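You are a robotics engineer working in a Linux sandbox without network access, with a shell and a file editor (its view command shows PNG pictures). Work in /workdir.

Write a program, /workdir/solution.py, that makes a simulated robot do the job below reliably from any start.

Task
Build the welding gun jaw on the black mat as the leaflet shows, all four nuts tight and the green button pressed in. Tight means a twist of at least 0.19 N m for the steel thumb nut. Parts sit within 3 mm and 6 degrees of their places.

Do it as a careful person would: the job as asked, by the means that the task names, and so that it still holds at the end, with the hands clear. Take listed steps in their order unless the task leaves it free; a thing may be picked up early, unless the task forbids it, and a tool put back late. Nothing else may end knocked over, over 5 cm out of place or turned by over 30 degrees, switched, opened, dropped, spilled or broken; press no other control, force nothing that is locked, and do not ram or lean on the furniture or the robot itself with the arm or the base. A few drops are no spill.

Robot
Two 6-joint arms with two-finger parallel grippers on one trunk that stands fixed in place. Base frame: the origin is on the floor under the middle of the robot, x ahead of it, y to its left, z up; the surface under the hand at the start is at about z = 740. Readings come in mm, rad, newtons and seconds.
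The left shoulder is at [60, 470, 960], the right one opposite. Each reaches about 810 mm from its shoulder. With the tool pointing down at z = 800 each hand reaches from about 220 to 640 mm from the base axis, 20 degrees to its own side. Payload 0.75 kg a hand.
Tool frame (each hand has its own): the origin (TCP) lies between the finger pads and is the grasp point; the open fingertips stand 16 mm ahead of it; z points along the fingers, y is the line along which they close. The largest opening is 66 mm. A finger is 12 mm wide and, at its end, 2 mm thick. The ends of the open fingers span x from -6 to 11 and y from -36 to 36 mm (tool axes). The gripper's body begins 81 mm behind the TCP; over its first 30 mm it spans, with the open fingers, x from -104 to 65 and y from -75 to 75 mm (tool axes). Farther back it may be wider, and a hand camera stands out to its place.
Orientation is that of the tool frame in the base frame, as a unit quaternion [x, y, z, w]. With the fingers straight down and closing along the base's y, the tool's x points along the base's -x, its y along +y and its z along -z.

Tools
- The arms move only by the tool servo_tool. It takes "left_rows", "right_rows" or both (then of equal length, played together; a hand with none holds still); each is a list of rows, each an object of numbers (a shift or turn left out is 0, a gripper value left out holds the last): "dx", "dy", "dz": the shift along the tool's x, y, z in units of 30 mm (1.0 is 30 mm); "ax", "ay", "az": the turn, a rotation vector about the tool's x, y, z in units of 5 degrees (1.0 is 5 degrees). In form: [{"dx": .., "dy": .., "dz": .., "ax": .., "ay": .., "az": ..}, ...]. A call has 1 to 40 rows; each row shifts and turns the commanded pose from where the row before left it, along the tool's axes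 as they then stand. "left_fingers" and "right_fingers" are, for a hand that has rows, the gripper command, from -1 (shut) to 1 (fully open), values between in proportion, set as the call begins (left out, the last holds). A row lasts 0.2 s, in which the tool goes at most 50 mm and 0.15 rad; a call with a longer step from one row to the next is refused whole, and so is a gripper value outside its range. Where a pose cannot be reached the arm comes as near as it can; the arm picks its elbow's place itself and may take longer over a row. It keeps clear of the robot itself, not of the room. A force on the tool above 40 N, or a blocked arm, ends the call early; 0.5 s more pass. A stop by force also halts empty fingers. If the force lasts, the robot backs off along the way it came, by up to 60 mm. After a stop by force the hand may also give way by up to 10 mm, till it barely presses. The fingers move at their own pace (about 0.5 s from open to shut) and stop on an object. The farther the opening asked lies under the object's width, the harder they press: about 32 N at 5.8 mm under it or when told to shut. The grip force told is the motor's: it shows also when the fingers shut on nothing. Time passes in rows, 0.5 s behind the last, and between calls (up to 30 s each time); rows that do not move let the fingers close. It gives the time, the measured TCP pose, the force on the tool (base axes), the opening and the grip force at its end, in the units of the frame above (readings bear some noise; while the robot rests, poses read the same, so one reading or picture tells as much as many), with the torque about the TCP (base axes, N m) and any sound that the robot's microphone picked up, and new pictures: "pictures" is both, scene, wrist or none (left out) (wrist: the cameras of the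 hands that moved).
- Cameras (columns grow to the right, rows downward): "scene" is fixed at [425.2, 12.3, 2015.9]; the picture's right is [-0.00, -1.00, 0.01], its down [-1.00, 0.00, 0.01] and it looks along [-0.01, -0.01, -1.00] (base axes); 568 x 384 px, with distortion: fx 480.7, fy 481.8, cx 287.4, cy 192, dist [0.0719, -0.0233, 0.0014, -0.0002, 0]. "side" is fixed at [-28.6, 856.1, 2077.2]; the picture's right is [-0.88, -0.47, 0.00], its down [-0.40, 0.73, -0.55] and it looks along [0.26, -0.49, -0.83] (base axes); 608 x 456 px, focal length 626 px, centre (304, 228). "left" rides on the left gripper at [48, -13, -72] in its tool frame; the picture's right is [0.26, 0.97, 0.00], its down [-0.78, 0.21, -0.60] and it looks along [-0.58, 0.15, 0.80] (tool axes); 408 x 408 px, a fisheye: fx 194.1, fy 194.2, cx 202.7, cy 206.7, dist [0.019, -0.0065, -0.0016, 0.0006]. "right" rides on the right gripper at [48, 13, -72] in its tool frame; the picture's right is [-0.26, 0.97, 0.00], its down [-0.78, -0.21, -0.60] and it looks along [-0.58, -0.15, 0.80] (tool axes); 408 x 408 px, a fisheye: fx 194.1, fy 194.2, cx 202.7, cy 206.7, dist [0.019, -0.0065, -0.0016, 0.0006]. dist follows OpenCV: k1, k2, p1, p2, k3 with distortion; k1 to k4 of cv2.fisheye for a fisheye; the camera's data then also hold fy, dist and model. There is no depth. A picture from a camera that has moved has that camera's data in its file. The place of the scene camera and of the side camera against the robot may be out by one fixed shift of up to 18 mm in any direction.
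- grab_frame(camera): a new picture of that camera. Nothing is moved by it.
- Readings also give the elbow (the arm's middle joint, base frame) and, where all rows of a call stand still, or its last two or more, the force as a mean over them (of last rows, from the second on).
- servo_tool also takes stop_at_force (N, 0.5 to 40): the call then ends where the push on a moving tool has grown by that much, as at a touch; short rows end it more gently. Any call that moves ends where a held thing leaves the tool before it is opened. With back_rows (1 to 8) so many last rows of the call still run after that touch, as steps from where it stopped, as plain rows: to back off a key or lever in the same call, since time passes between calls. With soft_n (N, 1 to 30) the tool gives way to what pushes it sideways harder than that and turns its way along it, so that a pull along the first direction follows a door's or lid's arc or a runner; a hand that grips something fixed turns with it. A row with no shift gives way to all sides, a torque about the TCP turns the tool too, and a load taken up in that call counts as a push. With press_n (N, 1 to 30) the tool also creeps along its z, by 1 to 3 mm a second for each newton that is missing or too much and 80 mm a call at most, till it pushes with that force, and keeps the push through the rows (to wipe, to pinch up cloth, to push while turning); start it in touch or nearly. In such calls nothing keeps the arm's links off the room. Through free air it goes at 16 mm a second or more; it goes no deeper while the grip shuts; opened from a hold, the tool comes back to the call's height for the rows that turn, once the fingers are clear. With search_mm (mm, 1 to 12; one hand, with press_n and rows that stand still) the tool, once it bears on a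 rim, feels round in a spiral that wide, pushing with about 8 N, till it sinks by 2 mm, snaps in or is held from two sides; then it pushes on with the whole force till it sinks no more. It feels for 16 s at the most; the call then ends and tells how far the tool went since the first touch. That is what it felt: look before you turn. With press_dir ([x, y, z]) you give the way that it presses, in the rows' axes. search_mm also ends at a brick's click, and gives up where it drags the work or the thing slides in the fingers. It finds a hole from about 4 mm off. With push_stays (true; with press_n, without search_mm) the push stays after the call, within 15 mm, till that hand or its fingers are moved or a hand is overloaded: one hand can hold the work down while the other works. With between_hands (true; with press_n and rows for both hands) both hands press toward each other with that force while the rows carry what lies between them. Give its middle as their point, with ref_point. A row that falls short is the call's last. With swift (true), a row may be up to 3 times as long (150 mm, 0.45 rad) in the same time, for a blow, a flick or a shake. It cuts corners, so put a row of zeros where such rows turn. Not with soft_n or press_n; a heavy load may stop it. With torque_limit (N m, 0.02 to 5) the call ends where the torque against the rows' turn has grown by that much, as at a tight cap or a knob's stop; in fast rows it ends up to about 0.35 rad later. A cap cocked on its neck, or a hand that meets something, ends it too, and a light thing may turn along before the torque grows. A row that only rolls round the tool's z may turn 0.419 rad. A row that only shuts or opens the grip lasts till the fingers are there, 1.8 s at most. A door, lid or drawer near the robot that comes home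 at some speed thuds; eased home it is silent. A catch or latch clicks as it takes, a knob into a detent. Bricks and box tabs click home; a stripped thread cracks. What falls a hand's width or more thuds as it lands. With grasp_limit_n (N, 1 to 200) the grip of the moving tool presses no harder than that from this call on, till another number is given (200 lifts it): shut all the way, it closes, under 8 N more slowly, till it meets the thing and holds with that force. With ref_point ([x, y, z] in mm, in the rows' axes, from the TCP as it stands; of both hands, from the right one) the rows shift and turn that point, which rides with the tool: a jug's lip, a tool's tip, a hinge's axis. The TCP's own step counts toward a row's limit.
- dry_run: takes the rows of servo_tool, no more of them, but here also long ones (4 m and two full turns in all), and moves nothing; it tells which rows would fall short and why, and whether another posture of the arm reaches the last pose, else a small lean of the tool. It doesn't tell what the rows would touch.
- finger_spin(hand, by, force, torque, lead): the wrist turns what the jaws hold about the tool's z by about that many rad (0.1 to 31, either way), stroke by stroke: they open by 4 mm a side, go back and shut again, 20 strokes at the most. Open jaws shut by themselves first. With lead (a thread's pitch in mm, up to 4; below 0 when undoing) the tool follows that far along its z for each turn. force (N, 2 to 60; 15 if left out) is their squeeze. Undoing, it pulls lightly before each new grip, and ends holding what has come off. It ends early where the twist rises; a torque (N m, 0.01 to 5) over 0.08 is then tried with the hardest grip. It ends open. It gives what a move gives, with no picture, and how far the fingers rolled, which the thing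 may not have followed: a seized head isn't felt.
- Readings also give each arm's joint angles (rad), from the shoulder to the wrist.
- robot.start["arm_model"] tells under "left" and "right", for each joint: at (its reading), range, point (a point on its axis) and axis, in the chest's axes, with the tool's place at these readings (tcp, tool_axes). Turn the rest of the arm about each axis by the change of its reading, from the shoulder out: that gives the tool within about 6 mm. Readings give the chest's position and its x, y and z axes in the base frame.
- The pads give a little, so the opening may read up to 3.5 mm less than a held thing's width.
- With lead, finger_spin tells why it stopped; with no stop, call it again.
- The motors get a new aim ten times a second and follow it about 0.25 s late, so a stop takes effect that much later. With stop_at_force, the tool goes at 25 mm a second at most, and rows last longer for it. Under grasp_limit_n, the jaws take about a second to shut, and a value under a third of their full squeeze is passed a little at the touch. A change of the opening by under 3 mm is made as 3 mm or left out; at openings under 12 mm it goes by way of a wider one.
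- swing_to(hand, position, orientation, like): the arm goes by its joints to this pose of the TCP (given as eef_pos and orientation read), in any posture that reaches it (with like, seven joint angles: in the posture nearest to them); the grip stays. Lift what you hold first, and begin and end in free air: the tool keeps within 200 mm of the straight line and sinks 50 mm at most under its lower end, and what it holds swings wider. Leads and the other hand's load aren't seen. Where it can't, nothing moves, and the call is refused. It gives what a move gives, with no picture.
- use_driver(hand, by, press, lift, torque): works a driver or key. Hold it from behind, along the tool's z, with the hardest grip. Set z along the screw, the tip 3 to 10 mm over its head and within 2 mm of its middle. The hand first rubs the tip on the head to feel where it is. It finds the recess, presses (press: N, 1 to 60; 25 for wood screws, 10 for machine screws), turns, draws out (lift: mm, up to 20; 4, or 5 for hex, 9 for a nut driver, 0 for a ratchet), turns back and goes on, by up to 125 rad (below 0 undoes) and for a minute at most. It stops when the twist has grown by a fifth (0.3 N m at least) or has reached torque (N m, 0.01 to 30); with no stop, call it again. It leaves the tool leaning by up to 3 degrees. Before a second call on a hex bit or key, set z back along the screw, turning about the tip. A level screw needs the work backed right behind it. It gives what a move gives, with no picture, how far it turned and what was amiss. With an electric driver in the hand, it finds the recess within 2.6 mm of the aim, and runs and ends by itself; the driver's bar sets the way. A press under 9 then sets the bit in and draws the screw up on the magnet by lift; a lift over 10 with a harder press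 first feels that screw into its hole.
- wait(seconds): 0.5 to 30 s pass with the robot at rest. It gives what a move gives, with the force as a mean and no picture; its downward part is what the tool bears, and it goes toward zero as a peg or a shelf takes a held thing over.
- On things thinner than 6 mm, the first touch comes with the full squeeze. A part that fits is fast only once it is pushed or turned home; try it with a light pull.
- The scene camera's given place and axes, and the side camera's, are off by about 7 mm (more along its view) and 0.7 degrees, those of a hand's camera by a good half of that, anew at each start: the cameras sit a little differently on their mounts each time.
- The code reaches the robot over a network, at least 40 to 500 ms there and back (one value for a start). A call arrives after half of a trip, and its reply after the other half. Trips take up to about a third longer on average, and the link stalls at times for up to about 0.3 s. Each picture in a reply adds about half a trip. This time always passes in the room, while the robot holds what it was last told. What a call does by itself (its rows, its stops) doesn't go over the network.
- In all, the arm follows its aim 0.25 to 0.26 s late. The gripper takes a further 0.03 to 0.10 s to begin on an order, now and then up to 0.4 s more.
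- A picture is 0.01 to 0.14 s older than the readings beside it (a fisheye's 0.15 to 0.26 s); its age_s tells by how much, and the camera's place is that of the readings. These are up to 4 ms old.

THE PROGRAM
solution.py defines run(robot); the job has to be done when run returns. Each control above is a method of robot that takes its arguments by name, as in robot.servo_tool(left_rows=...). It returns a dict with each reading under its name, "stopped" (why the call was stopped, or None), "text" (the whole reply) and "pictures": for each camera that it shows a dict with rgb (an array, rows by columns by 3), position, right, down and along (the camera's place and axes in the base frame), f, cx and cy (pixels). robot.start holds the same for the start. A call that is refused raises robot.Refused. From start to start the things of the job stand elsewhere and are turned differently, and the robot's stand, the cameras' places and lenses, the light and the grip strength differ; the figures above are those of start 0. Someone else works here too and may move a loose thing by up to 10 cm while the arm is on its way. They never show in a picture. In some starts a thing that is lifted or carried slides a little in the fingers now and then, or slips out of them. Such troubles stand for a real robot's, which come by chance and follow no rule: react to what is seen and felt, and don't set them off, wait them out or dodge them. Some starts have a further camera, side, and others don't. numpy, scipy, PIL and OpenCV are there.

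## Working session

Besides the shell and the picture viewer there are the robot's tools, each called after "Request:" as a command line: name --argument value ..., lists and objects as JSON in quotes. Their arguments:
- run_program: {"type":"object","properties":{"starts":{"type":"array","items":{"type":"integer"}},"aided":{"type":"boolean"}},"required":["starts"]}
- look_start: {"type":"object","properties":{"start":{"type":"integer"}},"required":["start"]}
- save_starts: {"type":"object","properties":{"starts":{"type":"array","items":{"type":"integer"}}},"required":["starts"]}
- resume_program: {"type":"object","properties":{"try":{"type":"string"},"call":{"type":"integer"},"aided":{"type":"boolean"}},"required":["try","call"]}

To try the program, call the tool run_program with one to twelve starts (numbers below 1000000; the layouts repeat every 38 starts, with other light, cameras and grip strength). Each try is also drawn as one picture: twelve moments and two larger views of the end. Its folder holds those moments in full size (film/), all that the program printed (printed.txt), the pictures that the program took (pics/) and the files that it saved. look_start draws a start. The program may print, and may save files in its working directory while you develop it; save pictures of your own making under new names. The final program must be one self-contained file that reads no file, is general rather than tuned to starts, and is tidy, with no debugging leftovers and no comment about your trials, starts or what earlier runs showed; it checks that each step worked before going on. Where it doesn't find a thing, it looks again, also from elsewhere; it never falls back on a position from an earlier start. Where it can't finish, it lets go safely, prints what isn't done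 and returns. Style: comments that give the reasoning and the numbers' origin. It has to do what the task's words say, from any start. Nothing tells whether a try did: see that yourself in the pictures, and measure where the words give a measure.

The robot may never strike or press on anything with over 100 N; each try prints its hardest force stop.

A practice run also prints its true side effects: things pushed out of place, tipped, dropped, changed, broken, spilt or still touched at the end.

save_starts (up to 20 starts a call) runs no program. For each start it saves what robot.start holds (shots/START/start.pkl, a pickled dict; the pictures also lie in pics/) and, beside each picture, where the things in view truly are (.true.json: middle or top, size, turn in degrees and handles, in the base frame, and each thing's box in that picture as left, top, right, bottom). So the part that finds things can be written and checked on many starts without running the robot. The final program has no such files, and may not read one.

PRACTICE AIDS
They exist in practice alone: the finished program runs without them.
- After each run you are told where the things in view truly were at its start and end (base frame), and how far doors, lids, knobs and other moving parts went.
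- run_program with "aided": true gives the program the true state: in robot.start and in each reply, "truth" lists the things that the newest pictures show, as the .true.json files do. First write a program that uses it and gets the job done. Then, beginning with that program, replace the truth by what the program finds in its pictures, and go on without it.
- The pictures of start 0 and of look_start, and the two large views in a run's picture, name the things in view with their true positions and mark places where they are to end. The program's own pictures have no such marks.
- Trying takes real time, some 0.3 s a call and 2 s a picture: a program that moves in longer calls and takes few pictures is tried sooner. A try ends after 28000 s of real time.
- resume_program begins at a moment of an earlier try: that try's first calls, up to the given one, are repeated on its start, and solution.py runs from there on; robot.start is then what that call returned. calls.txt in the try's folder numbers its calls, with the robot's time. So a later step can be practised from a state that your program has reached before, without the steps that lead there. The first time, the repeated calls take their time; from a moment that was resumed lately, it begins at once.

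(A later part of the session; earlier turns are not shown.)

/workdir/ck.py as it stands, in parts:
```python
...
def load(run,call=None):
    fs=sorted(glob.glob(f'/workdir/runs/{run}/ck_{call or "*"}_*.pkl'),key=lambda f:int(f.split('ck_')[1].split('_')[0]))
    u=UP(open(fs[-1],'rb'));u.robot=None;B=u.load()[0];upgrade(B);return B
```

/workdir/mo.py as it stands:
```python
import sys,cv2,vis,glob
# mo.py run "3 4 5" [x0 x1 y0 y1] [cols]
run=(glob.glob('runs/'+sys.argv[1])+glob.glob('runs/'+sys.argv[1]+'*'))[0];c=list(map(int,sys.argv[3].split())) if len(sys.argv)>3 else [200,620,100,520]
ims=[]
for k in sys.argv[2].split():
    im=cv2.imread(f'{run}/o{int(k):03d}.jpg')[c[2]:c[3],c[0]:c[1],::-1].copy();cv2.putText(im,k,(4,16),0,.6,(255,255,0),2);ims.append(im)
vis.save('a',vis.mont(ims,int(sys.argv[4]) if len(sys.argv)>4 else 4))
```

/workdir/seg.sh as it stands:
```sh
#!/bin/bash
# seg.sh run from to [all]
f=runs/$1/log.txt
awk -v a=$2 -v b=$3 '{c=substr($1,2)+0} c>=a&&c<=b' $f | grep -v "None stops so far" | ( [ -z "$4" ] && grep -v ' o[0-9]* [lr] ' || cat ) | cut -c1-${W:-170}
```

```bash
cd /workdir && ./seg.sh 056_start87 550 568 all | grep " o[0-9]" | cut -c1-100; ./seg.sh 056_start87 725 1000 | grep -v "confirm.*False" | cut -c1-150 | head -120
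```

```text
[551 1833s]    o298 l 0.81 s1.3 n5 F[ 0.85 -0.2  -3.71] w24.0 z796 cpu0.1
[552 1839s]    o299 l 0.87 s1.8 n6 F[-7.41  6.4  -0.75] w24.0 z846 cpu0.0
[554 1843s]    o300 l 0.84 s1.5 n5 F[ 0.94 -1.5  10.7 ] w23.8 z814 cpu0.1
[555 1847s]    o301 l 0.82 s1.3 n5 F[ 6.9  -7.73  3.37] w23.2 z813 cpu0.1
[558 1852s]    o302 l 0.84 s1.3 n6 F[ 6.23 -5.46 -1.21] w41.2 z835 cpu0.0
[559 1854s]    o303 l 0.91 s1.2 n7 F[ 6.81 -5.72 -0.57] w66.0 z860 cpu0.1
[560 1859s]    o304 l 0.89 s1.9 n8 F[ 1.18 -0.65 -2.27] w66.0 z864 cpu0.1
[564 1865s]    o305 l 0.93 s0.8 n8 F[-0.04 -0.27 -2.98] w66.0 z902 cpu0.0
[565 1867s]    o306 l 0.91 s0.5 n2 F[ 5.94 -5.21 -0.82] w66.0 z873 cpu0.0
[566 1872s]    o307 l 0.89 s1.1 n2 F[-5.04  3.13 -0.15] w66.0 z870 cpu0.0
[567 1874s]    o308 l 0.91 s0.8 n7 F[-5.94  5.16 -0.25] w66.0 z861 cpu0.1
[568 1878s]    o309 l 0.88 s0.9 n8 F[-4.55  4.8   0.32] w66.0 z861 cpu0.1
[729 2578s]   TROUBLE the thumb nut was not found
[737 2601s]   WORK at [466.3 207.2] -101.4 cpu0.3
[739 2612s]   confirm thumb nut True [309. 360. 748.] [('nut', 122, 0.92, 0), ('nut', 112, 0.7, 180), ('nut', 80, 0.67, 47), ('nut', 71, 0.57, 78)] cp
[739 2612s]   plan left g0 cost 1.15 tilt 8 q6 5 open 40 rise 0.0  -> GOAL [492.  80. 797.] tilt 8 q6 -148 open 40 rise 0.0  cpu0.1
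[742 2619s]   hold w23.8 mid [ 2.97 -0.01 10.22] left 24.5
[743 2622s]   plan left g4 cost 1.13  -> GOAL [492.  80. 797.] tilt 7 q6 -148 open 41 rise 0.0  cpu0.0
[746 2636s]      gate 58.0 h 66.9 miss [ 0.14  0.67  0.56  0.25 -0.08]
[747 2639s]      gate 58.0 h 66.4 miss [ 1.65  3.62  1.43 -0.21 -0.09]
[747 2639s]      wobble
[748 2643s]    track thumb nut 0.69
[748 2643s]      gate 58.0 h 55.0 miss [-0.46 -0.41 -0.42  1.37 -0.13]
[750 2648s] SEAT 17 thumb nut wall 2987 cpu 191
[751 2649s]   RESULT [-0.24 -0.35  1.2 ] z 55.2 tilt 0.2 base [466.23 206.46] -100.9
[751 2649s]   stroke left lean 1 arc 97 cpu0.1
[754 2660s]    foot 8.5 miss [-0.2  0.6 -0.8] base [466.6 206.5] -101.1
[755 2665s]    made 97 M[0.03] F[-2.2  2.2 -0.1] w23.8
[756 2669s]    foot 8.1 miss [-1.3  0.4 -2.5] base [466.6 206.5] -101.1
[757 2674s]    made 97 M[0.01] F[ 4.5 -3.8 10.6] w23.4
[759 2682s]    foot 8.0 miss [-0.7 -0.1 -3. ] base [466.6 206.5] -101.1
[760 2686s]    made 97 M[0.02] F[-5.   4.4  4.1] w23.5
[761 2691s]    foot 7.7 miss [-1.1  0.2  1.2] base [466.5 206.2] -101.0
[762 2696s]    made 97 M[-0.03] F[ -6.4   6.  -11.8] w23.4
[763 2701s]    track thumb nut 0.69
[763 2701s]    foot 7.5 miss [-0.3 -0.9 -0.7] base [466.5 206.2] -101.1
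[764 2705s]    made 97 M[0.01] F[-10.9   9.6   0.3] w23.4
[765 2710s]    track thumb nut 0.70
[767 2714s]    foot 7.1 miss [-1.1 -0.2 -1.6] base [466.8 206.4] -101.1
[768 2718s]    made 97 M[-0.04] F[ 6.4 -6.5  9.2] w23.5
[770 2725s]    foot 6.8 miss [-1.5  0.7 -0.5] base [466.8 206.4] -101.1
[771 2730s]    made 97 M[0.0] F[ 3.  -2.8  6.4] w23.5
[772 2735s]    foot 6.4 miss [-0.2 -2.4  2. ] base [466.8 206.3] -101.1
[773 2740s]    made 97 M[0.05] F[ 4.2 -3.5  5.2] w23.5
[774 2744s]    foot 6.1 miss [-1.4  0.  -1.6] base [466.7 206. ] -101.1
[775 2750s]    made 97 M[-0.01] F[ 3.6 -3.7  9. ] w23.5
[777 2757s]    foot 5.8 miss [ 1.  -1.4  1.2] base [466.8 206. ] -101.1
[778 2763s]    made 97 M[-0.02] F[ 2.6 -2.6  7.2] w23.8
[779 2767s]    foot 5.4 miss [-0.6 -0.6 -1. ] base [466.9 206. ] -101.1
[780 2772s]    made 97 M[0.01] F[-5.8  5.6  1.2] w24.0
[783 2780s]    foot 5.1 miss [-1.4 -0.4  1.4] base [466.8 205.8] -101.0
[784 2784s]    made 97 M[0.03] F[ -8.    7.6 -10.5] w23.4
[786 2791s]    foot 4.8 miss [-1.5  1.2 -1.3] base [466.8 205.7] -101.1
[787 2796s]    made 97 M[-0.02] F[-2.   2.5 -1.1] w23.4
[788 2801s]    foot 4.5 miss [-1.6 -3.3 -1.1] base [466.8 205.6] -101.1
[789 2806s]    made 97 M[0.05] F[ 4.4 -2.7  7.9] w23.3
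[790 2811s]    track thumb nut 0.68
[793 2815s]    foot 4.0 miss [ 0.4 -0.6  1.5] base [466.8 205.4] -101.3
[794 2820s]    made 97 M[0.04] F[-11.   10.    0.4] w23.5
[795 2825s]    track thumb nut 0.68
[797 2828s]    foot 3.8 miss [ 1.8 -1.6  1.9] base [466.9 205.5] -101.3
[798 2835s]    made 97 M[0.02] F[ 2.4 -2.7  0.8] w23.4
[801 2842s]    foot 3.5 miss [ 0.1 -0.2 -2.8] base [466.5 205.5] -101.6
[804 2850s]    made 97 M[0.02, 0.01, 0.02] F[-0.4  0.8  9.6] w23.5
[805 2855s]    track thumb nut 0.66
[806 2857s]    foot 3.2 miss [-0.9 -0.4 -0.2] base [466.6 205.7] -101.7
[809 2864s]    made 97 M[-0.03, -0.01, -0.02] F[1.  1.3 5.4] w23.5
[813 2874s]    foot 3.1 miss [-0.7 -0.1  0.6] base [466.8 205.8] -101.7
[816 2880s]    made 97 M[0.0, -0.03, 0.0] F[ -0.4  -0.1 -10. ] w23.5
[817 2885s]    foot 2.8 miss [ 0.3 -0.8 -2.3] base [466.7 205.9] -101.7
[820 2892s]    made 97 M[-0.01, -0.01, -0.06] F[ 2.  -2.5 -7.2] w23.8
[821 2897s]    foot 2.4 miss [-0.8  0.9  1.4] base [466.8 205.9] -101.7
[824 2905s]    made 97 M[0.0, 0.01, 0.02] F[ 2.5 -3.4  8.8] w24.0
[825 2909s]    foot 2.1 miss [ 0.  -0.9  0.7] base [466.8 205.7] -101.7
[828 2916s]    made 97 M[0.01, -0.01, 0.05] F[-3.1  2.9  5.5] w23.9
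[830 2923s]    foot 1.8 miss [-1.7  0.4 -2.1] base [466.9 205.8] -101.7
[833 2930s]    made 97 M[-0.01, -0.03, 0.01] F[-10.3   9.6   0.9] w23.5
[834 2935s]    foot 1.4 miss [ 0.7 -1.8  1.6] base [466.9 205.7] -101.8
[837 2943s]    made 97 M[0.05, 0.06, 0.16] F[1.3 0.2 9.1] w23.9
[839 2948s]    foot 1.3 miss [-0.3 -0.3  1.7] base [466.9 205.7] -102.0
[845 2956s]    made 45 M[0.12, 0.06, 0.0, 0.1, 0.16, 0.09] F[-2.7  0.2  2.5] w24.0
[847 2961s]    foot 1.4 miss [-1.   1.2 -1.5] base [466.9 205.8] -102.0
[853 2970s]    made 45 M[0.13, 0.12, 0.05, 0.07, 0.16, 0.14] F[-6.   6.1  0.1] w24.0
[854 2974s]    foot 1.4 miss [ 1.  -0.8  1.4] base [466.9 205.9] -102.1
[856 2978s]    made 15 M[0.2, 0.07] F[ 14.  -11.9  -4.4] w24.0
[859 2983s]    foot 1.2 miss [-0.7  1.4 -1.7] base [466.9 205.8] -102.1
[861 2987s]    made 15 M[0.22, 0.1] F[-7.8  8.4 -1.1] w23.9
[863 2991s]    foot 1.5 miss [-0.4  0.5 -0.7] base [466.9 206. ] -102.2
[866 2996s]    made 23 M[0.21, 0.2, 0.09] F[-8.2  9.1 -0.8] w23.9
[867 2998s]   TIGHT 0.22 foot 1.5
[867 2998s] SEAT 18 thumb nut wall 3532 cpu 195
[867 2998s]   SEARCH thumb nut None
[923 3222s]   found [array([467., 206., 802.]), array([447., 114., 802.]), array([490.,  79., 798.]), array([593.,  36., 754.])]
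[927 3256s]   confirm thumb nut True [593.  36. 754.] [('nut', 54, 0.79, 46), ('nut', 36, 0.44, 89), ('pin', 25, 0.65, 67), ('nut', 23, 0.39, 178), ('
[927 3256s]   plan NONE cpu0.0
[927 3256s]   plan NONE cpu0.7
[927 3256s]   plan left g1.5 cost 4.48 tilt 30 q6 17 open 40 rise 0.0  -> spot [367. 183. 752.] tilt 23 q6 -70 open 40 rise 0.0  cpu0.7
[931 3268s]   hold w23.9 mid [ 4.25  0.   16.55] left 24.2
[932 3270s]   plan left g4 cost 1.13  -> GOAL [367. 183. 752.] tilt 23 q6 -69 open 41 rise 0.0  cpu0.0
[939 3297s]   confirm thumb nut True [368. 190. 753.] [('nut', 76, 0.74, 91), ('nut', 58, 0.56, 42), ('nut', 47, 0.45, 1), ('nut', 37, 0.41, 179)] cpu
[939 3297s]   plan left g0 cost 2.50 tilt 53 q6 145 open 40 rise 0.0  -> GOAL [566. 190. 797.] tilt 38 q6 -93 open 40 rise 0.0  cpu0.1
[939 3297s]   plan left g0 cost 2.50 tilt 53 q6 145 open 40 rise 0.0  -> GOAL [566. 190. 797.] tilt 38 q6 -93 open 40 rise 0.0  cpu0.6
[942 3308s]   hold w23.5 mid [ 1.59 -0.02 10.85] left 23.7
[943 3310s]   plan left g4 cost 2.13  -> GOAL [566. 190. 797.] tilt 38 q6 -92 open 40 rise 0.0  cpu0.0
[946 3329s]      gate 58.0 h 59.6 miss [ 0.44 -0.41  0.   -0.65 -0.4 ]
[947 3331s]      gate 58.0 h 54.9 miss [-0.18 -0.6  -0.56 -1.04 -0.09]
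[949 3336s] SEAT 18 thumb nut wall 3836 cpu 223
[950 3338s]   RESULT [-0.18 -0.26  1.07] z 55.1 tilt 0.7 base [466.63 205.72] -102.1
[950 3338s]   stroke left lean 1 arc 322 cpu0.2
[952 3345s]    foot 8.5 miss [ 1.3  0.1 -0.6] base [466.7 205.4] -102.0
[954 3359s]    made 322 M[-0.01] F[ 6.4 -2.9  3.8] w23.9
[958 3374s]    foot 7.4 miss [-1.3  1.6 -1.8] base [466.6 205.4] -101.9
[960 3386s]    made 322 M[0.04] F[-5.7  2.5  6.5] w23.9
[963 3399s]    foot 6.4 miss [ 0.  -1.6  1.6] base [466.6 205.5] -101.9
[965 3411s]    made 322 M[-0.02] F[ 5.5 -2.7  5.7] w23.4
[968 3425s]    foot 5.3 miss [-1.6 -0.9 -1.2] base [466.5 205.6] -102.0
[970 3436s]    made 322 M[0.0] F[ 6.2 -2.9  1. ] w23.5
[973 3450s]    foot 3.8 miss [2.1 0.4 0.5] base [468.  205.3] -102.5
[975 3463s]    made 322 M[0.0] F[-4.1  1.2  3.2] w23.9
[979 3478s]    foot 3.0 miss [ 0.9  0.3 -1. ] base [468.9 205.5] -102.9
[988 3497s]    made 322 M[-0.02, 0.03, -0.04, 0.0, -0.02, -0.01, -0.05, 0.01, 0.01] F[ 6.1 -3.5  2.2] w23.4
[992 3512s]    foot 1.9 miss [-0.9  0.1 -0.6] base [469.6 205.5] -103.2
[997 3523s]    made 188 M[0.01, 0.02, -0.04, 0.06, 0.11] F[-7.5  5.  -2.3] w23.8
[999 3528s]    foot 2.2 miss [-0.5  0.3 -0.4] base [469.6 205.1] -103.3
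[1000 3530s]    made 7 M[0.04] F[-1.7  0.  -1.6] w23.5
[1000 3530s] Traceback (most recent call last):
[1000 3530s] CHECKPOINT fail
```

```bash
cd /workdir && python3 mo.py 056_start87 "298 299 300 301 302 303" "150 690 80 620" 3; ./seg.sh 056_start87 550 557 all | cut -c1-150; sed -n 1,335p src/e_arm.py
```

```text
[550 1831s]   hold w24.0 mid [ 2.6   0.   11.54] left 24.5
[551 1833s]    o298 l 0.81 s1.3 n5 F[ 0.85 -0.2  -3.71] w24.0 z796 cpu0.1
[551 1833s]   plan left g4 cost 1.09  -> GOAL [491.  80. 797.] tilt 2 q6 15 open 41 rise 0.0  cpu0.0
[552 1839s]    o299 l 0.87 s1.8 n6 F[-7.41  6.4  -0.75] w24.0 z846 cpu0.0
[554 1843s]    track thumb nut 0.00
[554 1843s]    o300 l 0.84 s1.5 n5 F[ 0.94 -1.5  10.7 ] w23.8 z814 cpu0.1
[554 1843s]      gate 58.0 h 53.2 miss [ 2.72  3.91  0.9  -0.33 -0.03]
[555 1847s]    track thumb nut 0.00
[555 1847s]    o301 l 0.82 s1.3 n5 F[ 6.9  -7.73  3.37] w23.2 z813 cpu0.1
[555 1847s]      gate 58.0 h 51.7 miss [ 2.89  3.82  1.37 -0.44 -0.44]
[557 1850s] SEAT 17 thumb nut wall 2391 cpu 120


# ----------------------------------------------------------------------------------------------
# The arms. Link lengths and ranges are those of robot.start["arm_model"].
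# ----------------------------------------------------------------------------------------------
ELBOW = np.array([59.55, 0, 300])
UPPER_ARM, KINK, FOREARM, HAND = norm(ELBOW), np.arctan2(ELBOW[0], ELBOW[2]), 300.0, 199.8
# A little inside the ranges, and away from a straight elbow or wrist, where rows fall short.
LOWEST = np.array([-170, -95, 11.2 + 19, -120, 14, -168]) * DEG
HIGHEST = np.array([170, 66, 165, 120, 121, 168]) * DEG
OPEN = 66.0
DOWN = np.diag([-1.0, 1, -1])


class Trouble(Exception):
    """A step has not worked; whoever catches this looks again."""


def quaternion_to_matrix(q):
    q = unit(q) * np.sign(q[3] or 1)
    return rot(unit(q[:3]) * 2 * np.arctan2(norm(q[:3]), q[3]))


def matrix_to_quaternion(R):
    v = rotvec(R)
    return [*(unit(v) * np.sin(norm(v) / 2)), np.cos(norm(v) / 2)]


class Tool(Frame):
    """Where a tool truly is, given its joint readings.

    The readings miss the truth by six joint offsets, four joints' sag under gravity and a shifted,
    tilted shoulder mount. What these leave (about 1 mm) is this frame's own error, which holds
    nearby and fades as the arm moves on.
    """
    LOCAL = spread(0.9, 0.22)

    class Errors:
        def __init__(self, belief):
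            self.values = np.zeros(16)
            belief.add(self, np.diag(np.r_[np.array([1.8, 1.8, 1.8, 2.5, 2, 2, 0.5, 0.5, 0.5, 0.5]) * DEG, 3, 3, 3, [0.4 * DEG] * 3] ** 2))

        def absorb(self, step):
            self.values += step

    def __init__(self, belief, shoulder, q):
        super().__init__(belief, None, self.LOCAL)
        self.shoulder, self.q, self.rest, self.errors = shoulder, q, np.zeros(6), self.Errors(belief)
        self.payload = 0.0  # kg between the fingers
        self.absorb(np.zeros(6))

    def chain(self, q):
        """The pose that joint angles q give a flawless arm, and each joint's place and axis."""
        waist = rot(Z * q[0])
        upper = waist @ rot(Y * q[1])
        lower = upper @ rot(Y * q[2])
        rolled = lower @ rot(Z * q[3])
        R = rolled @ rot(Y * q[4]) @ rot(Z * q[5])
        elbow = self.shoulder + upper @ ELBOW
        wrist = elbow + FOREARM * lower[:, 2]
        return (pose(wrist + HAND * R[:, 2], R), np.array([self.shoulder, self.shoulder, elbow, wrist, wrist, wrist]),
                np.array([Z, waist[:, 1], upper[:, 1], lower[:, 2], rolled[:, 1], R[:, 2]]))

    def solve(self, T):
        """The flawless arm's joint angles for one or many poses, elbow up (straight if out of reach)."""
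        x, y, z = np.moveaxis(T[..., :3, 3] - HAND * T[..., :3, 2] - self.shoulder, -1, 0)
        bend = np.arccos(np.clip((x * x + y * y + z * z - UPPER_ARM ** 2 - FOREARM ** 2) / (2 * UPPER_ARM * FOREARM), -1, 1))
        waist = np.arctan2(y, x)
        pitch = np.arctan2(np.hypot(x, y), z) - np.arctan2(FOREARM * np.sin(bend), UPPER_ARM + FOREARM * np.cos(bend)) + bend
        side = np.stack([-np.sin(waist), np.cos(waist), 0 * waist], -1)
        ahead = np.stack([np.cos(waist) * np.sin(pitch), np.sin(waist) * np.sin(pitch), np.cos(pitch)], -1)
        M = np.stack([np.cross(side, ahead), side, ahead], -2) @ T[..., :3, :3]
        return np.stack([waist, pitch - bend - KINK, bend + KINK, np.arctan2(M[..., 1, 2], M[..., 0, 2]),
                         np.arccos(np.clip(M[..., 2, 2], -1, 1)), np.arctan2(M[..., 2, 1], -M[..., 2, 0])], -1)

    def loads(self, q, links=1.0):
        """Gravity's torque (N m) on each joint, from the payload and about 0.8, 0.8 and 1 kg in the three links."""
        T, places, axes = self.chain(q)
        centres = np.array([(places[1] + places[2]) / 2, (places[2] + places[3]) / 2, (places[3] + T[:3, 3]) / 2, T[:3, 3]])
        masses = np.c_[links * np.array([[0, 0, 0], [0.8, 0.8, 1], [0, 0.8, 1], [0, 0, 1], [0, 0, 1], [0, 0, 0]]), np.full(6, self.payload)]
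        moments = masses @ centres - masses.sum(1, keepdims=True) * places
        return 9.8e-3 * (moments[:, 0] * axes[:, 1] - moments[:, 1] * axes[:, 0])

    def strain(self, T, payload):
        """The shoulder's entry of loads() at one or many poses."""
        waist, pitch = np.moveaxis(self.solve(T)[..., :2], -1, 0)
        tip, along = (v[..., 0] * np.cos(waist) + v[..., 1] * np.sin(waist) for v in (T[..., :3, 3] - self.shoulder, T[..., :3, 2]))
        return 9.8e-3 * (0.8 * UPPER_ARM * np.sin(pitch + KINK) + 0.9 * (tip - HAND * along) + (0.5 + payload) * tip)

    def bent(self, q):
        return self.errors.values[:6] + np.r_[0, self.errors.values[6:10], 0] * self.loads(q)

    def mount(self):
        return nudged(pose(self.shoulder), self.errors.values[10:]) @ pose(-self.shoulder)

    def truly(self, q):
        return nudged(self.mount() @ self.chain(q + self.bent(q))[0], self.rest)

    def readings_for(self, T):
        """The joint readings at which the tool is truly at T."""
        q = self.solve(inverse(self.mount()) @ nudged(T, -self.rest))
        return q - self.bent(q)

    def slack(self, T):
        """How far (rad) the joints stay inside their working ranges at one or many poses; below 0 is out of reach."""
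        q = self.solve(inverse(self.mount()) @ T)
        read = q - self.bent(self.q)
        return np.minimum(np.minimum(read - LOWEST, HIGHEST - read).min(-1), q[..., 2] - LOWEST[2])

    def absorb(self, step):
        self.rest = self.rest + step
        self.known = None

    @property
    def T(self):
        if self.known is None:
            self.known = self.truly(self.q)
        return self.known

    def slopes(self):
        J = super().slopes()
        T, places, axes = self.chain(self.q + self.bent(self.q))
        joints = np.c_[np.cross(axes, T[:3, 3] - places), axes].T
        J[:, self.errors.slot] = np.c_[joints, (joints * self.loads(self.q))[:, 1:5], carry(T[:3, 3] - self.shoulder)]
        return J

    def moved_to(self, q):
        way = norm(q - self.q)
        if way > 1e-4:
            stays = np.exp(-way / (30 * DEG))
            J = np.zeros((6, len(self.belief.P)))
            J[:, self.slot] = stays * np.eye(6)
            self.belief.replace(self, J)
            # The second term is the encoders' step of 0.088 degrees.
            self.loosen((1 - stays ** 2) * self.LOCAL + spread(0.2, 0.04))
            self.q, self.rest, self.known = q, stays * self.rest, None


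class Arm:
    """Moves one hand to true poses, allowing for the joints' friction."""
    HEAVY = 11.4  # N m on the shoulder, by Tool.loads; a little above that its motor can hold the arm out, but not raise it

    def __init__(self, robot, belief, side):
        self.robot, self.side = robot, side
        self.sign = 1 if side == "left" else -1
        start = robot.start
        self.tool = Tool(belief, np.array([60.0, 470 * self.sign, 960]), self.angles(start))
        told = pose(start[side + "_eef_pos"], quaternion_to_matrix(start[side + "_orientation"]))
        self.lens_box = inverse(told) @ View(start["pictures"][side]).told
        self.camera = Frame(belief, self.lens_box, spread((3.2, 2.5, 3.8), 0.35), self.tool)
        self.wood, self.calibrated = None, False  # the bench's colour in this camera; whether its mount is known
        self.aim = None  # the commanded pose, while it is known
        self.learned, self.droop = np.zeros((2, 6)), np.zeros(6)
        self.lean = np.zeros(6)  # which way each joint was last drawn
        self.held, self.held_width, self.source = None, 0.0, None  # the part in the fingers, its width, and where it lay
        self.tried = []  # the tool's poses in earlier attempts at the present step
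        self.heavy = self.HEAVY  # less, once this shoulder has been found to stall
        self.snapped = False  # whether the present part has been heard to snap in
        self.read(start)

    def angles(self, reply):
        q = np.array(reply[self.side + "_joint angles"])[[0, 1, 3, 4, 5, 6]]
        return q * [-self.sign, 1, 1, -self.sign, 1, -self.sign]

    def read(self, reply):
        self.reply = reply
        self.tool.moved_to(self.angles(reply))
        self.width = reply[self.side + "_width"]
        self.force = np.array(reply.get(self.side + "_mean force") or reply[self.side + "_force"])
        if reply.get("stopped"):
            self.aim = None
        return reply

    @property
    def T(self):
        return self.tool.T

    @property
    def q(self):
        return self.tool.q

    def radial(self, place):
        """The level direction from the shoulder to a place."""
        return unit((place - self.tool.shoulder) * (1, 1, 0))

    def within_reach(self, T):
        """T, drawn towards the shoulder as far as the elbow needs it."""
        for _ in range(150):
            if self.tool.solve(inverse(self.tool.mount()) @ T)[2] > LOWEST[2]:
                break
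            T = shifted(T, -1.2 * self.radial(T[:3, 3] - HAND * T[:3, 2]))
        return T

    def barred(self, T, points):
        """How much higher each of the gripper's points at T would have to be for the robot to let it go there.

        It keeps its hands off its own platform by the joints' readings, however far off those are. The bounds are
        dry_run's (x 183, z 838) and the further margin that a moving arm keeps.
        """
        if points[:, 0].min() > 240:
            return -np.inf
        read = apply(self.tool.chain(self.tool.readings_for(T))[0] @ inverse(T), points)
        return np.where(read[:, 0] < 184, 845 - read[:, 2], -np.inf)

    def by_wrist(self, T, point):
        """The small motion (up or down, and a turn about point) after which T needs only the wrist's joints to move.

        They have far less friction than the shoulder and the elbow.
        """
        present, wanted = (U[:3, 3] - HAND * U[:3, 2] - point for U in (self.T, T))
        rise = (present[2] - np.sqrt(wanted @ wanted - present[:2] @ present[:2])) * Z
        return pose(point + rise, turn_onto(wanted, present - rise)) @ pose(-point)

    def pieces(self, opening):
        """The gripper's shapes with their poses in the tool frame."""
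        return [(FINGERS[s], pose((0, s * opening / 2, 0))) for s in (1, -1)] + [(BODY, np.eye(4)), (LENS_BOX, self.lens_box)]

    def play(self, q):
        """Reading minus command of each joint while its angle rises (row 0) or falls (row 1).

        Friction holds a joint anywhere between the two, and grows with the load that it lifts.
        """
        load = self.tool.loads(q)
        rising = [-0.12, 0.22, -0.1, -0.13, -0.12, -0.2]
        falling = [0.18, 0.55 + 0.24 * load[1], 0.8, 0.13, 0.25, 0.2]
        # The motors allow for the links' weight, but not for the payload's.
        yielding = self.tool.loads(q, 0) * (0, 0.2, 0.4, 0.6, 0.6, 0)
        return (np.array([rising, falling]) + yielding) * DEG + self.learned + self.droop

    def command_for(self, q, before):
        """The commanded joint angles that draw the joints from before to q.

        A joint that hardly has to move keeps its side of the play, since crossing it jolts the arm.
        """
        rising, falling = self.play(q)
        self.lean = np.clip(self.lean + (q - before) / (0.05 * DEG), -1, 1)
        return q - (rising + falling) / 2 - self.lean * (rising - falling) / 2

    def learn(self, q, before):
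        """After a free move from before towards q: mends the play of the joints that have moved, or should have."""
        miss = np.clip(self.q - q, -0.8 * DEG, 0.8 * DEG) * (abs(self.lean) == 1) * (np.maximum(abs(self.q - before), abs(q - before)) > 0.15 * DEG)
        self.learned[(self.lean < 0).astype(int), range(6)] += 0.2 * miss
        self.droop += 0.3 * miss

    def rows(self, q, before, pace):
        """Rows that draw the joints from before to q, at most pace mm or pace / 300 rad each."""
        spare = self.heavy - self.tool.loads(q)[1]
        if q[1] < before[1] and spare < 0.8:  # the shoulder has little left to speed up with
            pace = min(pace, 5 + 12 * max(spare, 0))
        step, rows = gap(self.aim, self.tool.chain(self.command_for(q, before))[0]), []
        count = int(max(norm(step[:3]) / pace, norm(step[3:]) / min(pace / 300, 0.14))) + 1
        for _ in range(count):
            R = self.aim[:3, :3]
            rows.append(dict(zip(("dx", "dy", "dz", "ax", "ay", "az"), map(float, np.r_[step[:3] / 30 @ R, step[3:] / (5 * DEG) @ R] / count))))
            self.aim = nudged(self.aim, step / count)
        return rows

    @property
    def emptied(self):
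        """Whether what the fingers held has got out of them."""
        return self.held is not None and self.width < self.held_width - 3.5

    def order(self, control, **arguments):
        try:
            reply = self.read(control(**arguments))
        except self.robot.Refused as refusal:
            self.aim = None
            raise Trouble(f"the {self.side} arm refused: {refusal}")
        self.snapped |= "snap" in reply["text"]
        load = self.tool.loads(self.q)[1]
        if "blocked" in (reply["stopped"] or "") and load > self.heavy - 0.8:
            self.heavy = max(min(self.heavy, load) - 0.6, self.HEAVY - 1.8)
        return reply

    def servo(self, rows, opening=None, **options):
        if opening is not None:
            options[self.side + "_fingers"] = float(np.clip(2 * opening / OPEN - 1, -1, 1))
        return self.order(self.robot.servo_tool, **{self.side + "_rows": rows}, **options)

    def push(self, force):
        """Presses straight down for two seconds, which leaves the command unknown."""
        self.aim = None
        return self.servo([{}] * 10, press_n=force, press_dir=list(map(float, -self.T[2, :3])))

    def swing(self, q):
        """Goes to joint readings q by an absolute order, which also makes the command known again."""
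        q = self.command_for(q, self.q)
        aim = self.tool.chain(q)[0]
        like = np.insert(q * [-self.sign, 1, 1, -self.sign, 1, -self.sign], 2, 0)
        self.aim = aim
        self.order(self.robot.swing_to, hand=self.side, position=list(map(float, aim[:3, 3])),
                   orientation=list(map(float, matrix_to_quaternion(aim[:3, :3]))), like=list(map(float, like)))
        if self.aim is None:
            raise Trouble(f"the {self.side} hand was stopped: {self.reply['stopped']}")

    def follow(self, path, pace=45, picture=False, free=True, **options):
        """Follows a path of joint readings; free says that nothing will touch the hand on the way."""
        if self.aim is None:  # after a stop the command is unknown by as much as the joints' play
            self.lean = np.zeros(6)
            try:
                self.swing(self.q)
            except Trouble:  # as right beside the robot's own platform; then the readings have to do
                self.aim = self.tool.chain(self.q)[0]
        start = self.q
        rows = [row for q, before in zip(path, [start] + list(path)) for row in self.rows(q, before, pace)]
        rows += [{}] * (2 if picture else 1)  # a fisheye's picture is up to 0.26 s old
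        while rows:
            call, rows = rows[:40], rows[40:]
            reply = self.servo(call, pictures="wrist" if picture and not rows else "none", **options)
            if reply["stopped"] and "torque_limit" in options and "torque" in reply["stopped"]:
                break
            if reply["stopped"]:
                raise Trouble(f"the {self.side} hand was stopped: {reply['stopped']}")
        if self.emptied:
            raise Trouble(f"the {self.held.kind.name} has slipped out")
        if free and len(path):
            # Friction leaves the tool 5 mm off at most; if it is held back by more, the robot has changed the command.
            if norm(gap(self.tool.truly(path[-1]), self.T)[:3]) < 10:
                self.learn(path[-1], start)
            else:
                self.aim = None
        return reply

    def line(self, *poses, step=20.0):
        """Joint readings along straight ways through these true poses, at most step mm apart."""
        path = []
        for T, U in zip((self.T,) + poses, poses):
            way = gap(T, U)
            count = int(max(norm(way[:3]) / step, norm(way[3:]) / max(step / 200, 0.05))) + 1
            path += [self.tool.readings_for(self.within_reach(nudged(T, way * (k + 1) / count))) for k in range(count)]
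        return path
```

View /workdir/v/a.png

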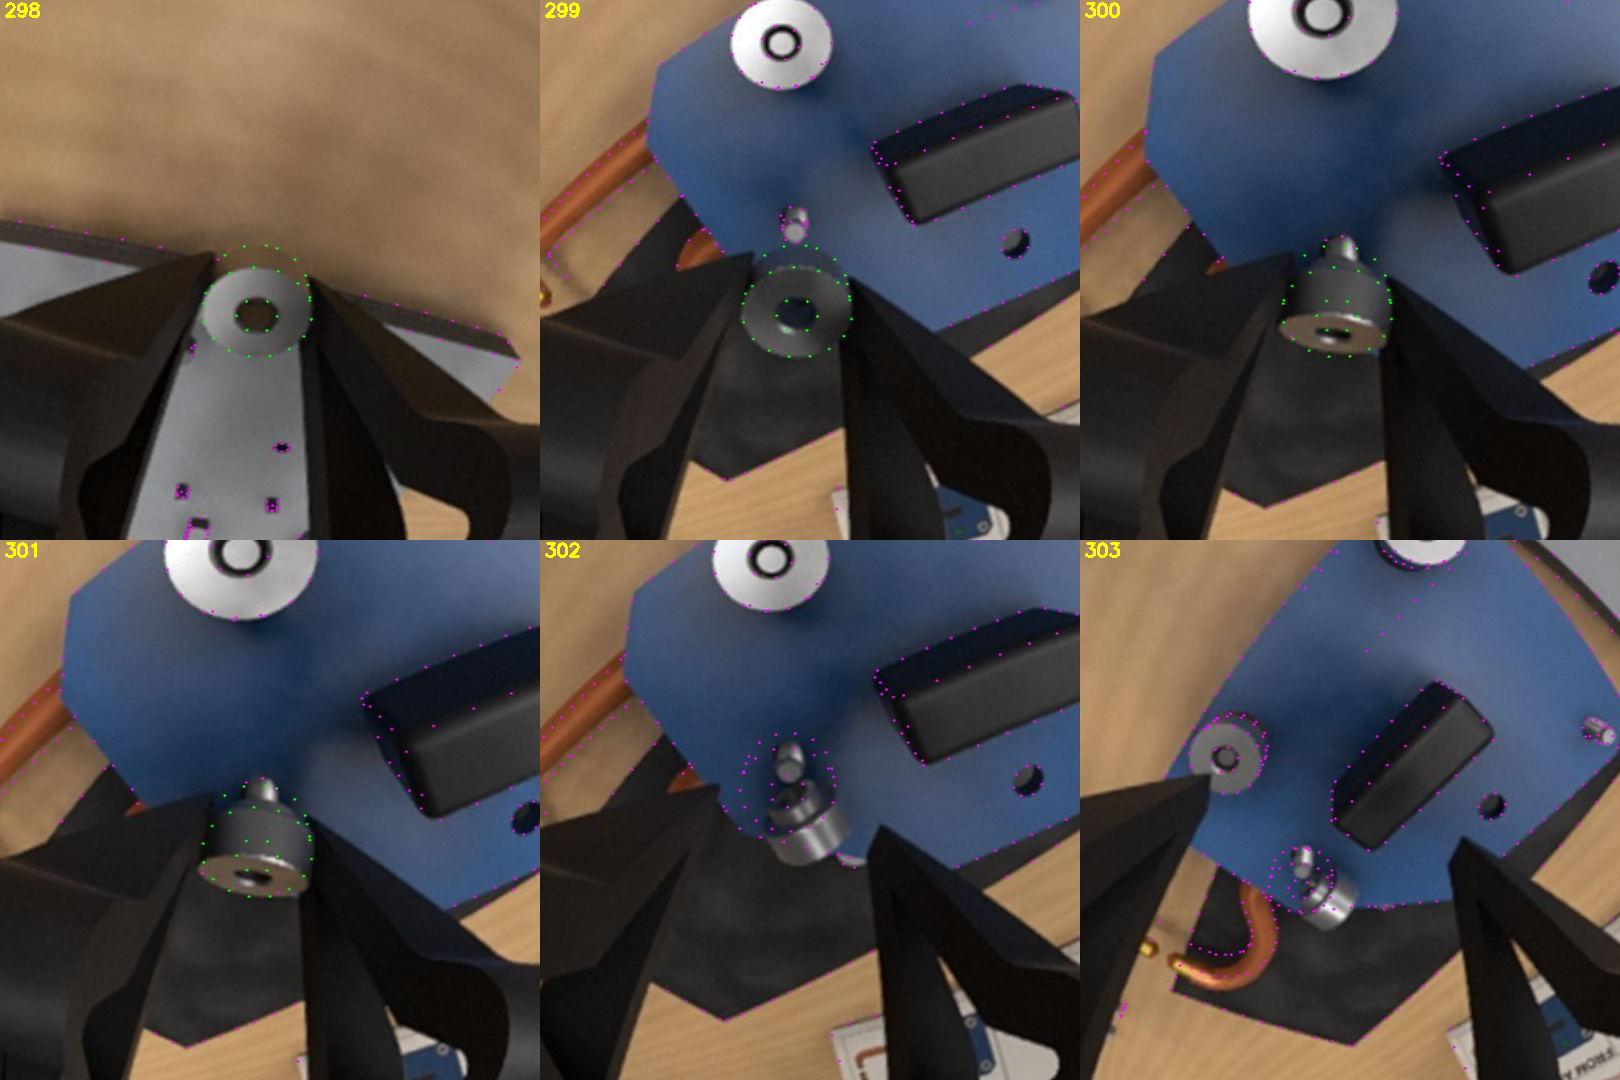

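```bash
cd /workdir && cat > t70.py <<'EOF'
import pickle,sys,numpy as np
np.set_printoptions(precision=2,suppress=True,linewidth=200)
M=pickle.load(open(f'runs/{sys.argv[1]}/moves.pkl','rb'));D=np.pi/180
for m in M:
    if int(sys.argv[2])<=m['call']<=int(sys.argv[3]):
        print(m['call'],'free' if m['free'] else 'touch',len(m['path']),'q',(m['q']/D)[:3].round(1),'q-want',((m['q']-m['path'][-1])/D)[:5],'q-cmd',((m['q']-m['cmd'])/D)[:3],'lean',m['lean'][:3].round(1),'lrn',(m['learned'][:,1:3]/D).ravel(),'F',m['f'].round(0))
EOF
python3 t70.py 056_start87 544 560; python3 t70.py 056_start87 740 765; grep -n "^55[0-5]" runs/056_start87/calls.txt | cut -c1-200; grep -n "^LONG\|LONG," src/c_parts.py | head -3
```

```text
544 free 5 q [-42.4  42.3  67.5] q-want [-0.01  0.26 -0.51 -0.    0.14] q-cmd [ 0.14  2.46 -0.58] lean [-0.8 -1.  -1. ] lrn [-0.42 -0.92 -0.42 -1.13] F [-0.  0. -3.]
545 free 18 q [-22.5  15.6 121.7] q-want [ 0.02 -1.25  0.2   0.01  0.8 ] q-cmd [ 0.06 -1.45 -0.82] lean [0.7 1.  1. ] lrn [-0.82 -0.82 -0.66 -1.07] F [ 1. -1.  2.]
546 free 13 q [-13.9  16.3 121.6] q-want [-0.08 -0.68  0.16  0.12 -0.  ] q-cmd [-0.07 -1.28 -0.11] lean [ 1.  1. -1.] lrn [-1.16 -0.77 -0.87 -0.99] F [-3.  1.  2.]
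547 free 11 q [-18.5  23.3 113.7] q-want [-0.22 -0.26  0.19  0.1   0.01] q-cmd [-0.07 -1.2   0.01] lean [-1.  1. -1.] lrn [-1.29 -0.71 -0.95 -0.89] F [-4.  2.  1.]
548 touch 3 q [-18.5  28.4 113.7] q-want [-0.19 -0.26  0.03  0.07  0.34] q-cmd [-0.28 -1.33 -0.14] lean [ 0.8  1.  -0.8] lrn [-1.29 -0.71 -0.95 -0.89] F [-1.  0.  2.]
549 touch 1 q [-18.5  28.5 114. ] q-want [-0.23 -0.21  0.3   0.19 -0.41] q-cmd [-0.33 -1.28 -0.19] lean [1.  1.  0.1] lrn [-1.29 -0.71 -0.95 -0.89] F [ 2. -2.  1.]
551 touch 2 q [-18.2  22.9 114. ] q-want [ 0.15 -0.38  0.33 -0.14 -0.57] q-cmd [0.05 0.8  0.24] lean [ 1. -1. -1.] lrn [-1.29 -0.71 -0.95 -0.89] F [ 1. -0. -4.]
554 free 2 q [-42.   58.1  42.6] q-want [-0.16  0.85 -0.14  0.18 -1.78] q-cmd [-0.12 -0.22 -0.96] lean [-1.  1.  1.] lrn [-0.89 -0.79 -0.71 -0.93] F [ 1. -2. 11.]
555 touch 3 q [-42.   57.5  44. ] q-want [-0.1  -0.25  0.53  0.35 -1.75] q-cmd [-0.24  2.05 -0.36] lean [ 1. -1.  1.] lrn [-0.89 -0.79 -0.71 -0.93] F [ 7. -8.  3.]
557 touch 2 q [-41.7  56.   42.8] q-want [ 0.16  0.06  0.23  0.11 -0.92] q-cmd [0.17 2.93 0.62] lean [ 1. -1. -1.] lrn [-0.32 -0.27 -0.13 -0.41] F [ 4. -5. -1.]
559 free 7 q [-39.3  45.2  58.4] q-want [ 0.02  0.34  0.26  0.12 -0.92] q-cmd [ 0.02  3.04 -0.1 ] lean [ 1. -1.  1.] lrn [-0.21 -0.13  0.04 -0.33] F [ 7. -6. -1.]
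560 free 13 q [-44.8  44.6  58.7] q-want [-0.08 -0.1   0.4   0.11 -0.59] q-cmd [0.03 2.76 0.54] lean [-1.  -1.  -0.1] lrn [-0.25 -0.13 -0.01 -0.33] F [ 1. -1. -2.]
740 free 8 q [-24.5  14.4 130.5] q-want [-0.18 -0.41 -0.06  0.38 -0.23] q-cmd [-0.05 -0.18  0.79] lean [-1.  1. -1.] lrn [-0.19  0.1  -0.22  0.02] F [-3.  2.  1.]
741 touch 3 q [-24.1  20.8 130.9] q-want [ 0.32 -0.11  0.   -0.07 -0.1 ] q-cmd [ 0.17 -0.08  0.02] lean [0.7 1.  0.9] lrn [-0.19  0.1  -0.22  0.02] F [ 1. -1.  2.]
743 touch 2 q [-23.6  14.8 130.4] q-want [ 0.49  0.37 -0.28 -0.18  0.03] q-cmd [0.31 1.93 0.54] lean [ 1. -1. -1.] lrn [-0.19  0.1  -0.22  0.02] F [-0. -0. -4.]
745 free 26 q [-40.6  49.1  56.5] q-want [-0.04  0.28  0.66  0.14 -0.37] q-cmd [0.   0.31 0.65] lean [-1.  1.  1.] lrn [-0.05  0.42 -0.13  0.22] F [ 1. -1.  2.]
746 free 2 q [-40.5  49.8  56.5] q-want [-0.01 -0.74  0.21  0.18  0.  ] q-cmd [-0.19 -0.57  0.54] lean [0.9 1.  1. ] lrn [-0.42  0.53 -0.36  0.28] F [-6.  5.  9.]
747 touch 8 q [-40.3  50.   56.4] q-want [ 0.07 -1.13 -0.47  0.19  0.28] q-cmd [-0.12 -1.33 -0.04] lean [1. 1. 1.] lrn [-0.42  0.53 -0.36  0.28] F [-3.  3. 17.]
748 touch 15 q [-40.3  51.4  56.1] q-want [-0.02  0.14 -0.46 -0.35  0.38] q-cmd [ 0.   -0.07  0.63] lean [-1.  1. -1.] lrn [-0.42  0.53 -0.36  0.28] F [-7.  6.  6.]
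750 touch 2 q [-40.3  50.1  54.2] q-want [-0.01  0.56 -0.54  0.05 -0.24] q-cmd [ 0.09  3.25 -0.02] lean [-0.8 -1.  -1. ] lrn [-0.3  -0.03 -0.23 -0.28] F [ 1. -1. -3.]
752 free 24 q [-42.   57.7  37. ] q-want [-0.    0.82  0.29  0.23 -0.43] q-cmd [0.12 0.74 0.16] lean [-1.  1.  1.] lrn [ 0.1   0.12  0.01 -0.19] F [-5.  5. -0.]
753 free 4 q [-42.1  59.1  40.4] q-want [-0.12  0.48 -0.39  0.28 -0.11] q-cmd [-0.    0.8  -0.38] lean [-0.9  1.   1. ] lrn [ 0.34 -0.08  0.15 -0.31] F [ 1. -1.  2.]
754 free 1 q [-42.   58.8  40.5] q-want [ 0.02  0.3  -0.45  0.02  0.5 ] q-cmd [-0.05  3.47 -0.63] lean [ 0.9 -1.   1. ] lrn [ 0.43 -0.31  0.3  -0.44] F [-2.  0. -3.]
755 touch 17 q [-42.   58.4  41.1] q-want [ 0.   -0.42  0.54  0.08 -0.14] q-cmd [-0.07  2.38  0.14] lean [ 0.9 -0.6  1. ] lrn [ 0.43 -0.31  0.3  -0.44] F [-2.  2. -0.]
756 free 17 q [-42.1  58.5  41.5] q-want [-0.06  0.06  0.39 -0.07 -0.14] q-cmd [-0.03  1.37  0.01] lean [-0.1  0.5  0.9] lrn [ 0.43 -0.31  0.3  -0.44] F [-2.  2.  0.]
757 touch 17 q [-42.1  58.7  41.1] q-want [ 0.    0.21 -0.43  0.24  0.32] q-cmd [ 0.03  0.95 -0.83] lean [-0.1  0.9  1. ] lrn [ 0.43 -0.31  0.3  -0.44] F [ 4. -4. 11.]
758 free 17 q [-42.1  58.   41. ] q-want [-0.06 -0.48 -0.09 -0.01 -0.1 ] q-cmd [-0.15  2.8  -0.47] lean [ 1.  -1.   0.9] lrn [ 0.43 -0.31  0.3  -0.44] F [ 6. -5. -1.]
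759 free 1 q [-42.1  59.2  40.1] q-want [-0.07  0.81 -1.02  0.04  0.82] q-cmd [-0.15  1.46 -1.42] lean [1. 1. 1.] lrn [ 0.83 -0.71  0.54 -0.68] F [-7.  7.  0.]
760 touch 17 q [-42.1  59.3  40.1] q-want [ 0.    0.1  -0.03  0.09  0.02] q-cmd [-0.09  1.15 -0.84] lean [1. 1. 1.] lrn [ 0.83 -0.71  0.54 -0.68] F [-5.  4.  4.]
761 free 17 q [-42.1  57.6  42. ] q-want [-0.07 -0.89  0.89 -0.01 -0.37] q-cmd [-0.15  2.63  0.12] lean [ 1.  -1.   0.9] lrn [ 0.83 -0.71  0.54 -0.68] F [ 7. -6. -1.]
762 touch 17 q [-42.1  56.8  42.9] q-want [-0.   -0.82  0.89  0.25 -0.28] q-cmd [-0.09  2.23  0.08] lean [ 1.  -0.6  1. ] lrn [ 0.83 -0.71  0.54 -0.68] F [ -6.   6. -12.]
763 free 17 q [-42.2  58.6  41. ] q-want [-0.16  0.06  0.06  0.11 -0.14] q-cmd [-0.25  1.11  0.18] lean [ 1.  1. -1.] lrn [ 0.86 -0.69  0.56 -0.65] F [-3.  3. -0.]
764 touch 17 q [-42.4  58.9  40.4] q-want [-0.17  0.27 -0.66 -0.01  0.8 ] q-cmd [-0.26  1.35 -0.76] lean [ 1.   1.  -0.5] lrn [ 0.86 -0.69  0.56 -0.65] F [-11.  10.   0.]
765 free 17 q [-42.2  57.8  41.4] q-want [-0.14 -0.67  0.25 -0.06  0.24] q-cmd [-0.23  2.87 -0.51] lean [ 1.  -1.   0.9] lrn [ 0.86 -0.69  0.56 -0.65] F [-1.  1. -2.]
550:550 1830.6 s servo_tool
551:551 1832.9 s servo_tool
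552:552 1839.1 s servo_tool
553:553 1840.4 s swing_to
554:554 1842.8 s servo_tool
555:555 1846.7 s servo_tool
10:LONG, SHORT = 62.0, 57.0  # the tops of studs A and B, which take a washer under the nut, and of P and C
```

```bash
cd /workdir; cat t18.py; ls -d runs/*/survey.pkl | sed 's/runs.//; s/.survey.pkl//' | tr '\n' ' '; grep -ln "survey.pkl" *.py; sed -n 1,131p src/c_parts.py | grep -n "PAINTS\|white\|steel\|alu\|SLEEVE\|SPACER\|BUSH\|black"
```

```text
from dev import *
import tab
OFF={STRIP:('brown insulating strip',(0,0,3)),STRAIGHT:('straight copper arm',(127.5,7.5,9)),HOOKED:('hooked copper arm',(37.5,22,9)),CYLINDER:('small air cylinder',(61,0,14)),TOP:('blue handle plate',(61.5,51,20))}
for s in map(int,sys.argv[1:]):
    t=time.time();S,arms,d=big(s);T=tab.truth(s);out=[]
    for th in S.things:
        if th.kind in OFF:
            n,o=OFF[th.kind];p=apply(th.T,o);tr=min((x for x in T if x['name']==n),key=lambda x:norm(x['centre']-p))
            out.append(f"{th.kind.name[:5]} {th.share:.2f} e{norm(p-tr['centre']):.0f} y{wrap(heading(th.T)-tr['yaw']*DEG)/DEG:.0f} t{angle_between(th.T[:3,2],Z)/DEG:.0f}")
    l=S.one(LEAFLET) or S.one(TRAY);r=S.one(RACK)
    print(s,f'{time.time()-t:.0f}s unused',[k for k,v in enumerate(S.views) if not v.used],f'tray {S.one(TRAY).share:.2f} leaf {l.share:.2f}',(l.T[:2,3]-S.one(MAT).middle[:2]).round(),round(heading(l.T)/DEG),'rack',r and (round(float(r.share),2),r.T[:2,3].round()),'\n    ',' | '.join(out))
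dev.py
dv.py
solution.py
x3.py
68:BASE = Kind("base plate", [slab(PLATE, 0, 8, "blue")] + [post(*xy, 8, LONG if name in "AB" else SHORT, 7.4, "steel") for name, xy in STUDS.items()])
69:MAT = Kind("mat", [box(-175, 175, -90, 90, 0, 1.8, "black", 9)])
77:STRAIGHT = Kind("straight arm", [box(-17.4, 135, -14.9, 14.9, 0, 17.6, "steel"), hole(0, 0, 0, 17.6, 13.8), hole(95, 0, 0, 17.6, 13.8)]
80:HOOKED = Kind("hooked arm", [slab([(-71, -16), (31, -16), (35, -12), (35, 12), (31, 16), (-71, 16), (-75, 12), (-75, -12)], 0, 17.6, "steel"),
81:                             hole(0, 0, 0, 17.6, 18.6), box(-11, 11, 15, 60, 0, 5.8, "steel"), hole(0, 50, 0, 5.8, 6.3)]
85:CYLINDER = Kind("air cylinder", [box(16, 26, -13.5, 13.5, 0, 27.4, "black", 3), box(26, 77, -12.3, 12.3, 1.4, 26, "steel", 3),
86:                                 box(77, 87.5, -13.5, 13.5, 0, 27.4, "black", 3), post(0, 0, 0, 11.5, 21.8, "black"), hole(0, 0, 0, 11.5, 9.6),
87:                                 post(125, 0, 12, 20, 17, "steel"), hole(125, 0, 12, 20, 8), rod((87.5, 0, 15), (117, 0, 15), 2.9, "steel", (False, False))],
92:TOP = Kind("handle plate", [slab(PLATE, 0, 7.7, "blue"), box(31.4, 86.6, 39, 57.2, 7.7, 38.5, "black"), hole(*BUTTON_HOLE, 0, 7.7, 12.2)]
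93:           + [hole(x, y, 0, 7.7, 8.6) for x, y in STUDS.values()], grips=[pinch((59, 48, 23), 19), pinch((59, 48, 23), 55.5, 0.4, yaw=90)], mass=0.4)
94:WHITE_WASHER = turned("white washer", 2, [(0, 6, 48)], 18.4, "white")
96:BUSH = turned("brass bush", 1, [(0, 29.5, 17.5)], 8.6, "brass")
97:SLEEVE = turned("white sleeve", 2, [(0, 29.7, 12.7)], 8, "white")
98:SPACER = turned("black spacer", 1, [(0, 17.6, 17.5)], 9, "black")
99:NUT = turned("thumb nut", 4, [(0, 4.6, 17), (4.6, 15.4, 24.2)], 9, "steel")
100:PIN = turned("link pin", 1, [(0, 14, 5.6), (14, 22.6, 13.6)], None, "steel")
102:SMALL = (BUSH, SLEEVE, SPACER, NUT, PIN, BUTTON, WHITE_WASHER, BROWN_WASHER)
109:FINGERS = {side: Shape(prism(rectangle(-22.1, 19.8, side * 5.6, side * 26.8, -40), rectangle(-1.5, 8.3, 0, side * 1.9, TIP_Z), "black", 2.5),
110:                       rod((16.7, side * 6, -48.5), (16.7, side * 25.7, -48.5), 10.7, "black"),
111:                       box(-29, 21, side * 5.6, side * 26, -75, -40, "black", 8)) for side in (1, -1)}
112:BODY = Shape(box(-23, 23, -47, 47, -81, -64, "black", 9), box(-23, 23, -75, 75, -111, -81, "black", 9),
113:             box(-25, 25, -25, 25, -215, -111, "black", 12), box(-108, -23, -24, 24, -138, -78, "black", 12))
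114:LENS_BOX = Shape(box(-12, 12, -12, 12, -24, -1, "black", 6))
116:PLATFORM = Shape(box(-300, 168, -610, 610, 770, 834, "black", 60), *(box(-50, 168, y - 175, y + 175, 834, 850, "black", 60) for y in (-470, 470)))
120:PAINTS = dict(
122:    black=((-0.18, 0.29, -0.75), (0, 0.05, -1.9), (0.08, 0.14, 0.22)),
129:    steel=((-0.21, 0.3, 0.42), (-0.03, 0.08, -0.55), (0.06, 0.09, 0.25)),
130:    white=((-0.2, 0.28, 0.4), (-0.1, 0.19, -0.35), (0.05, 0.07, 0.2)),
```

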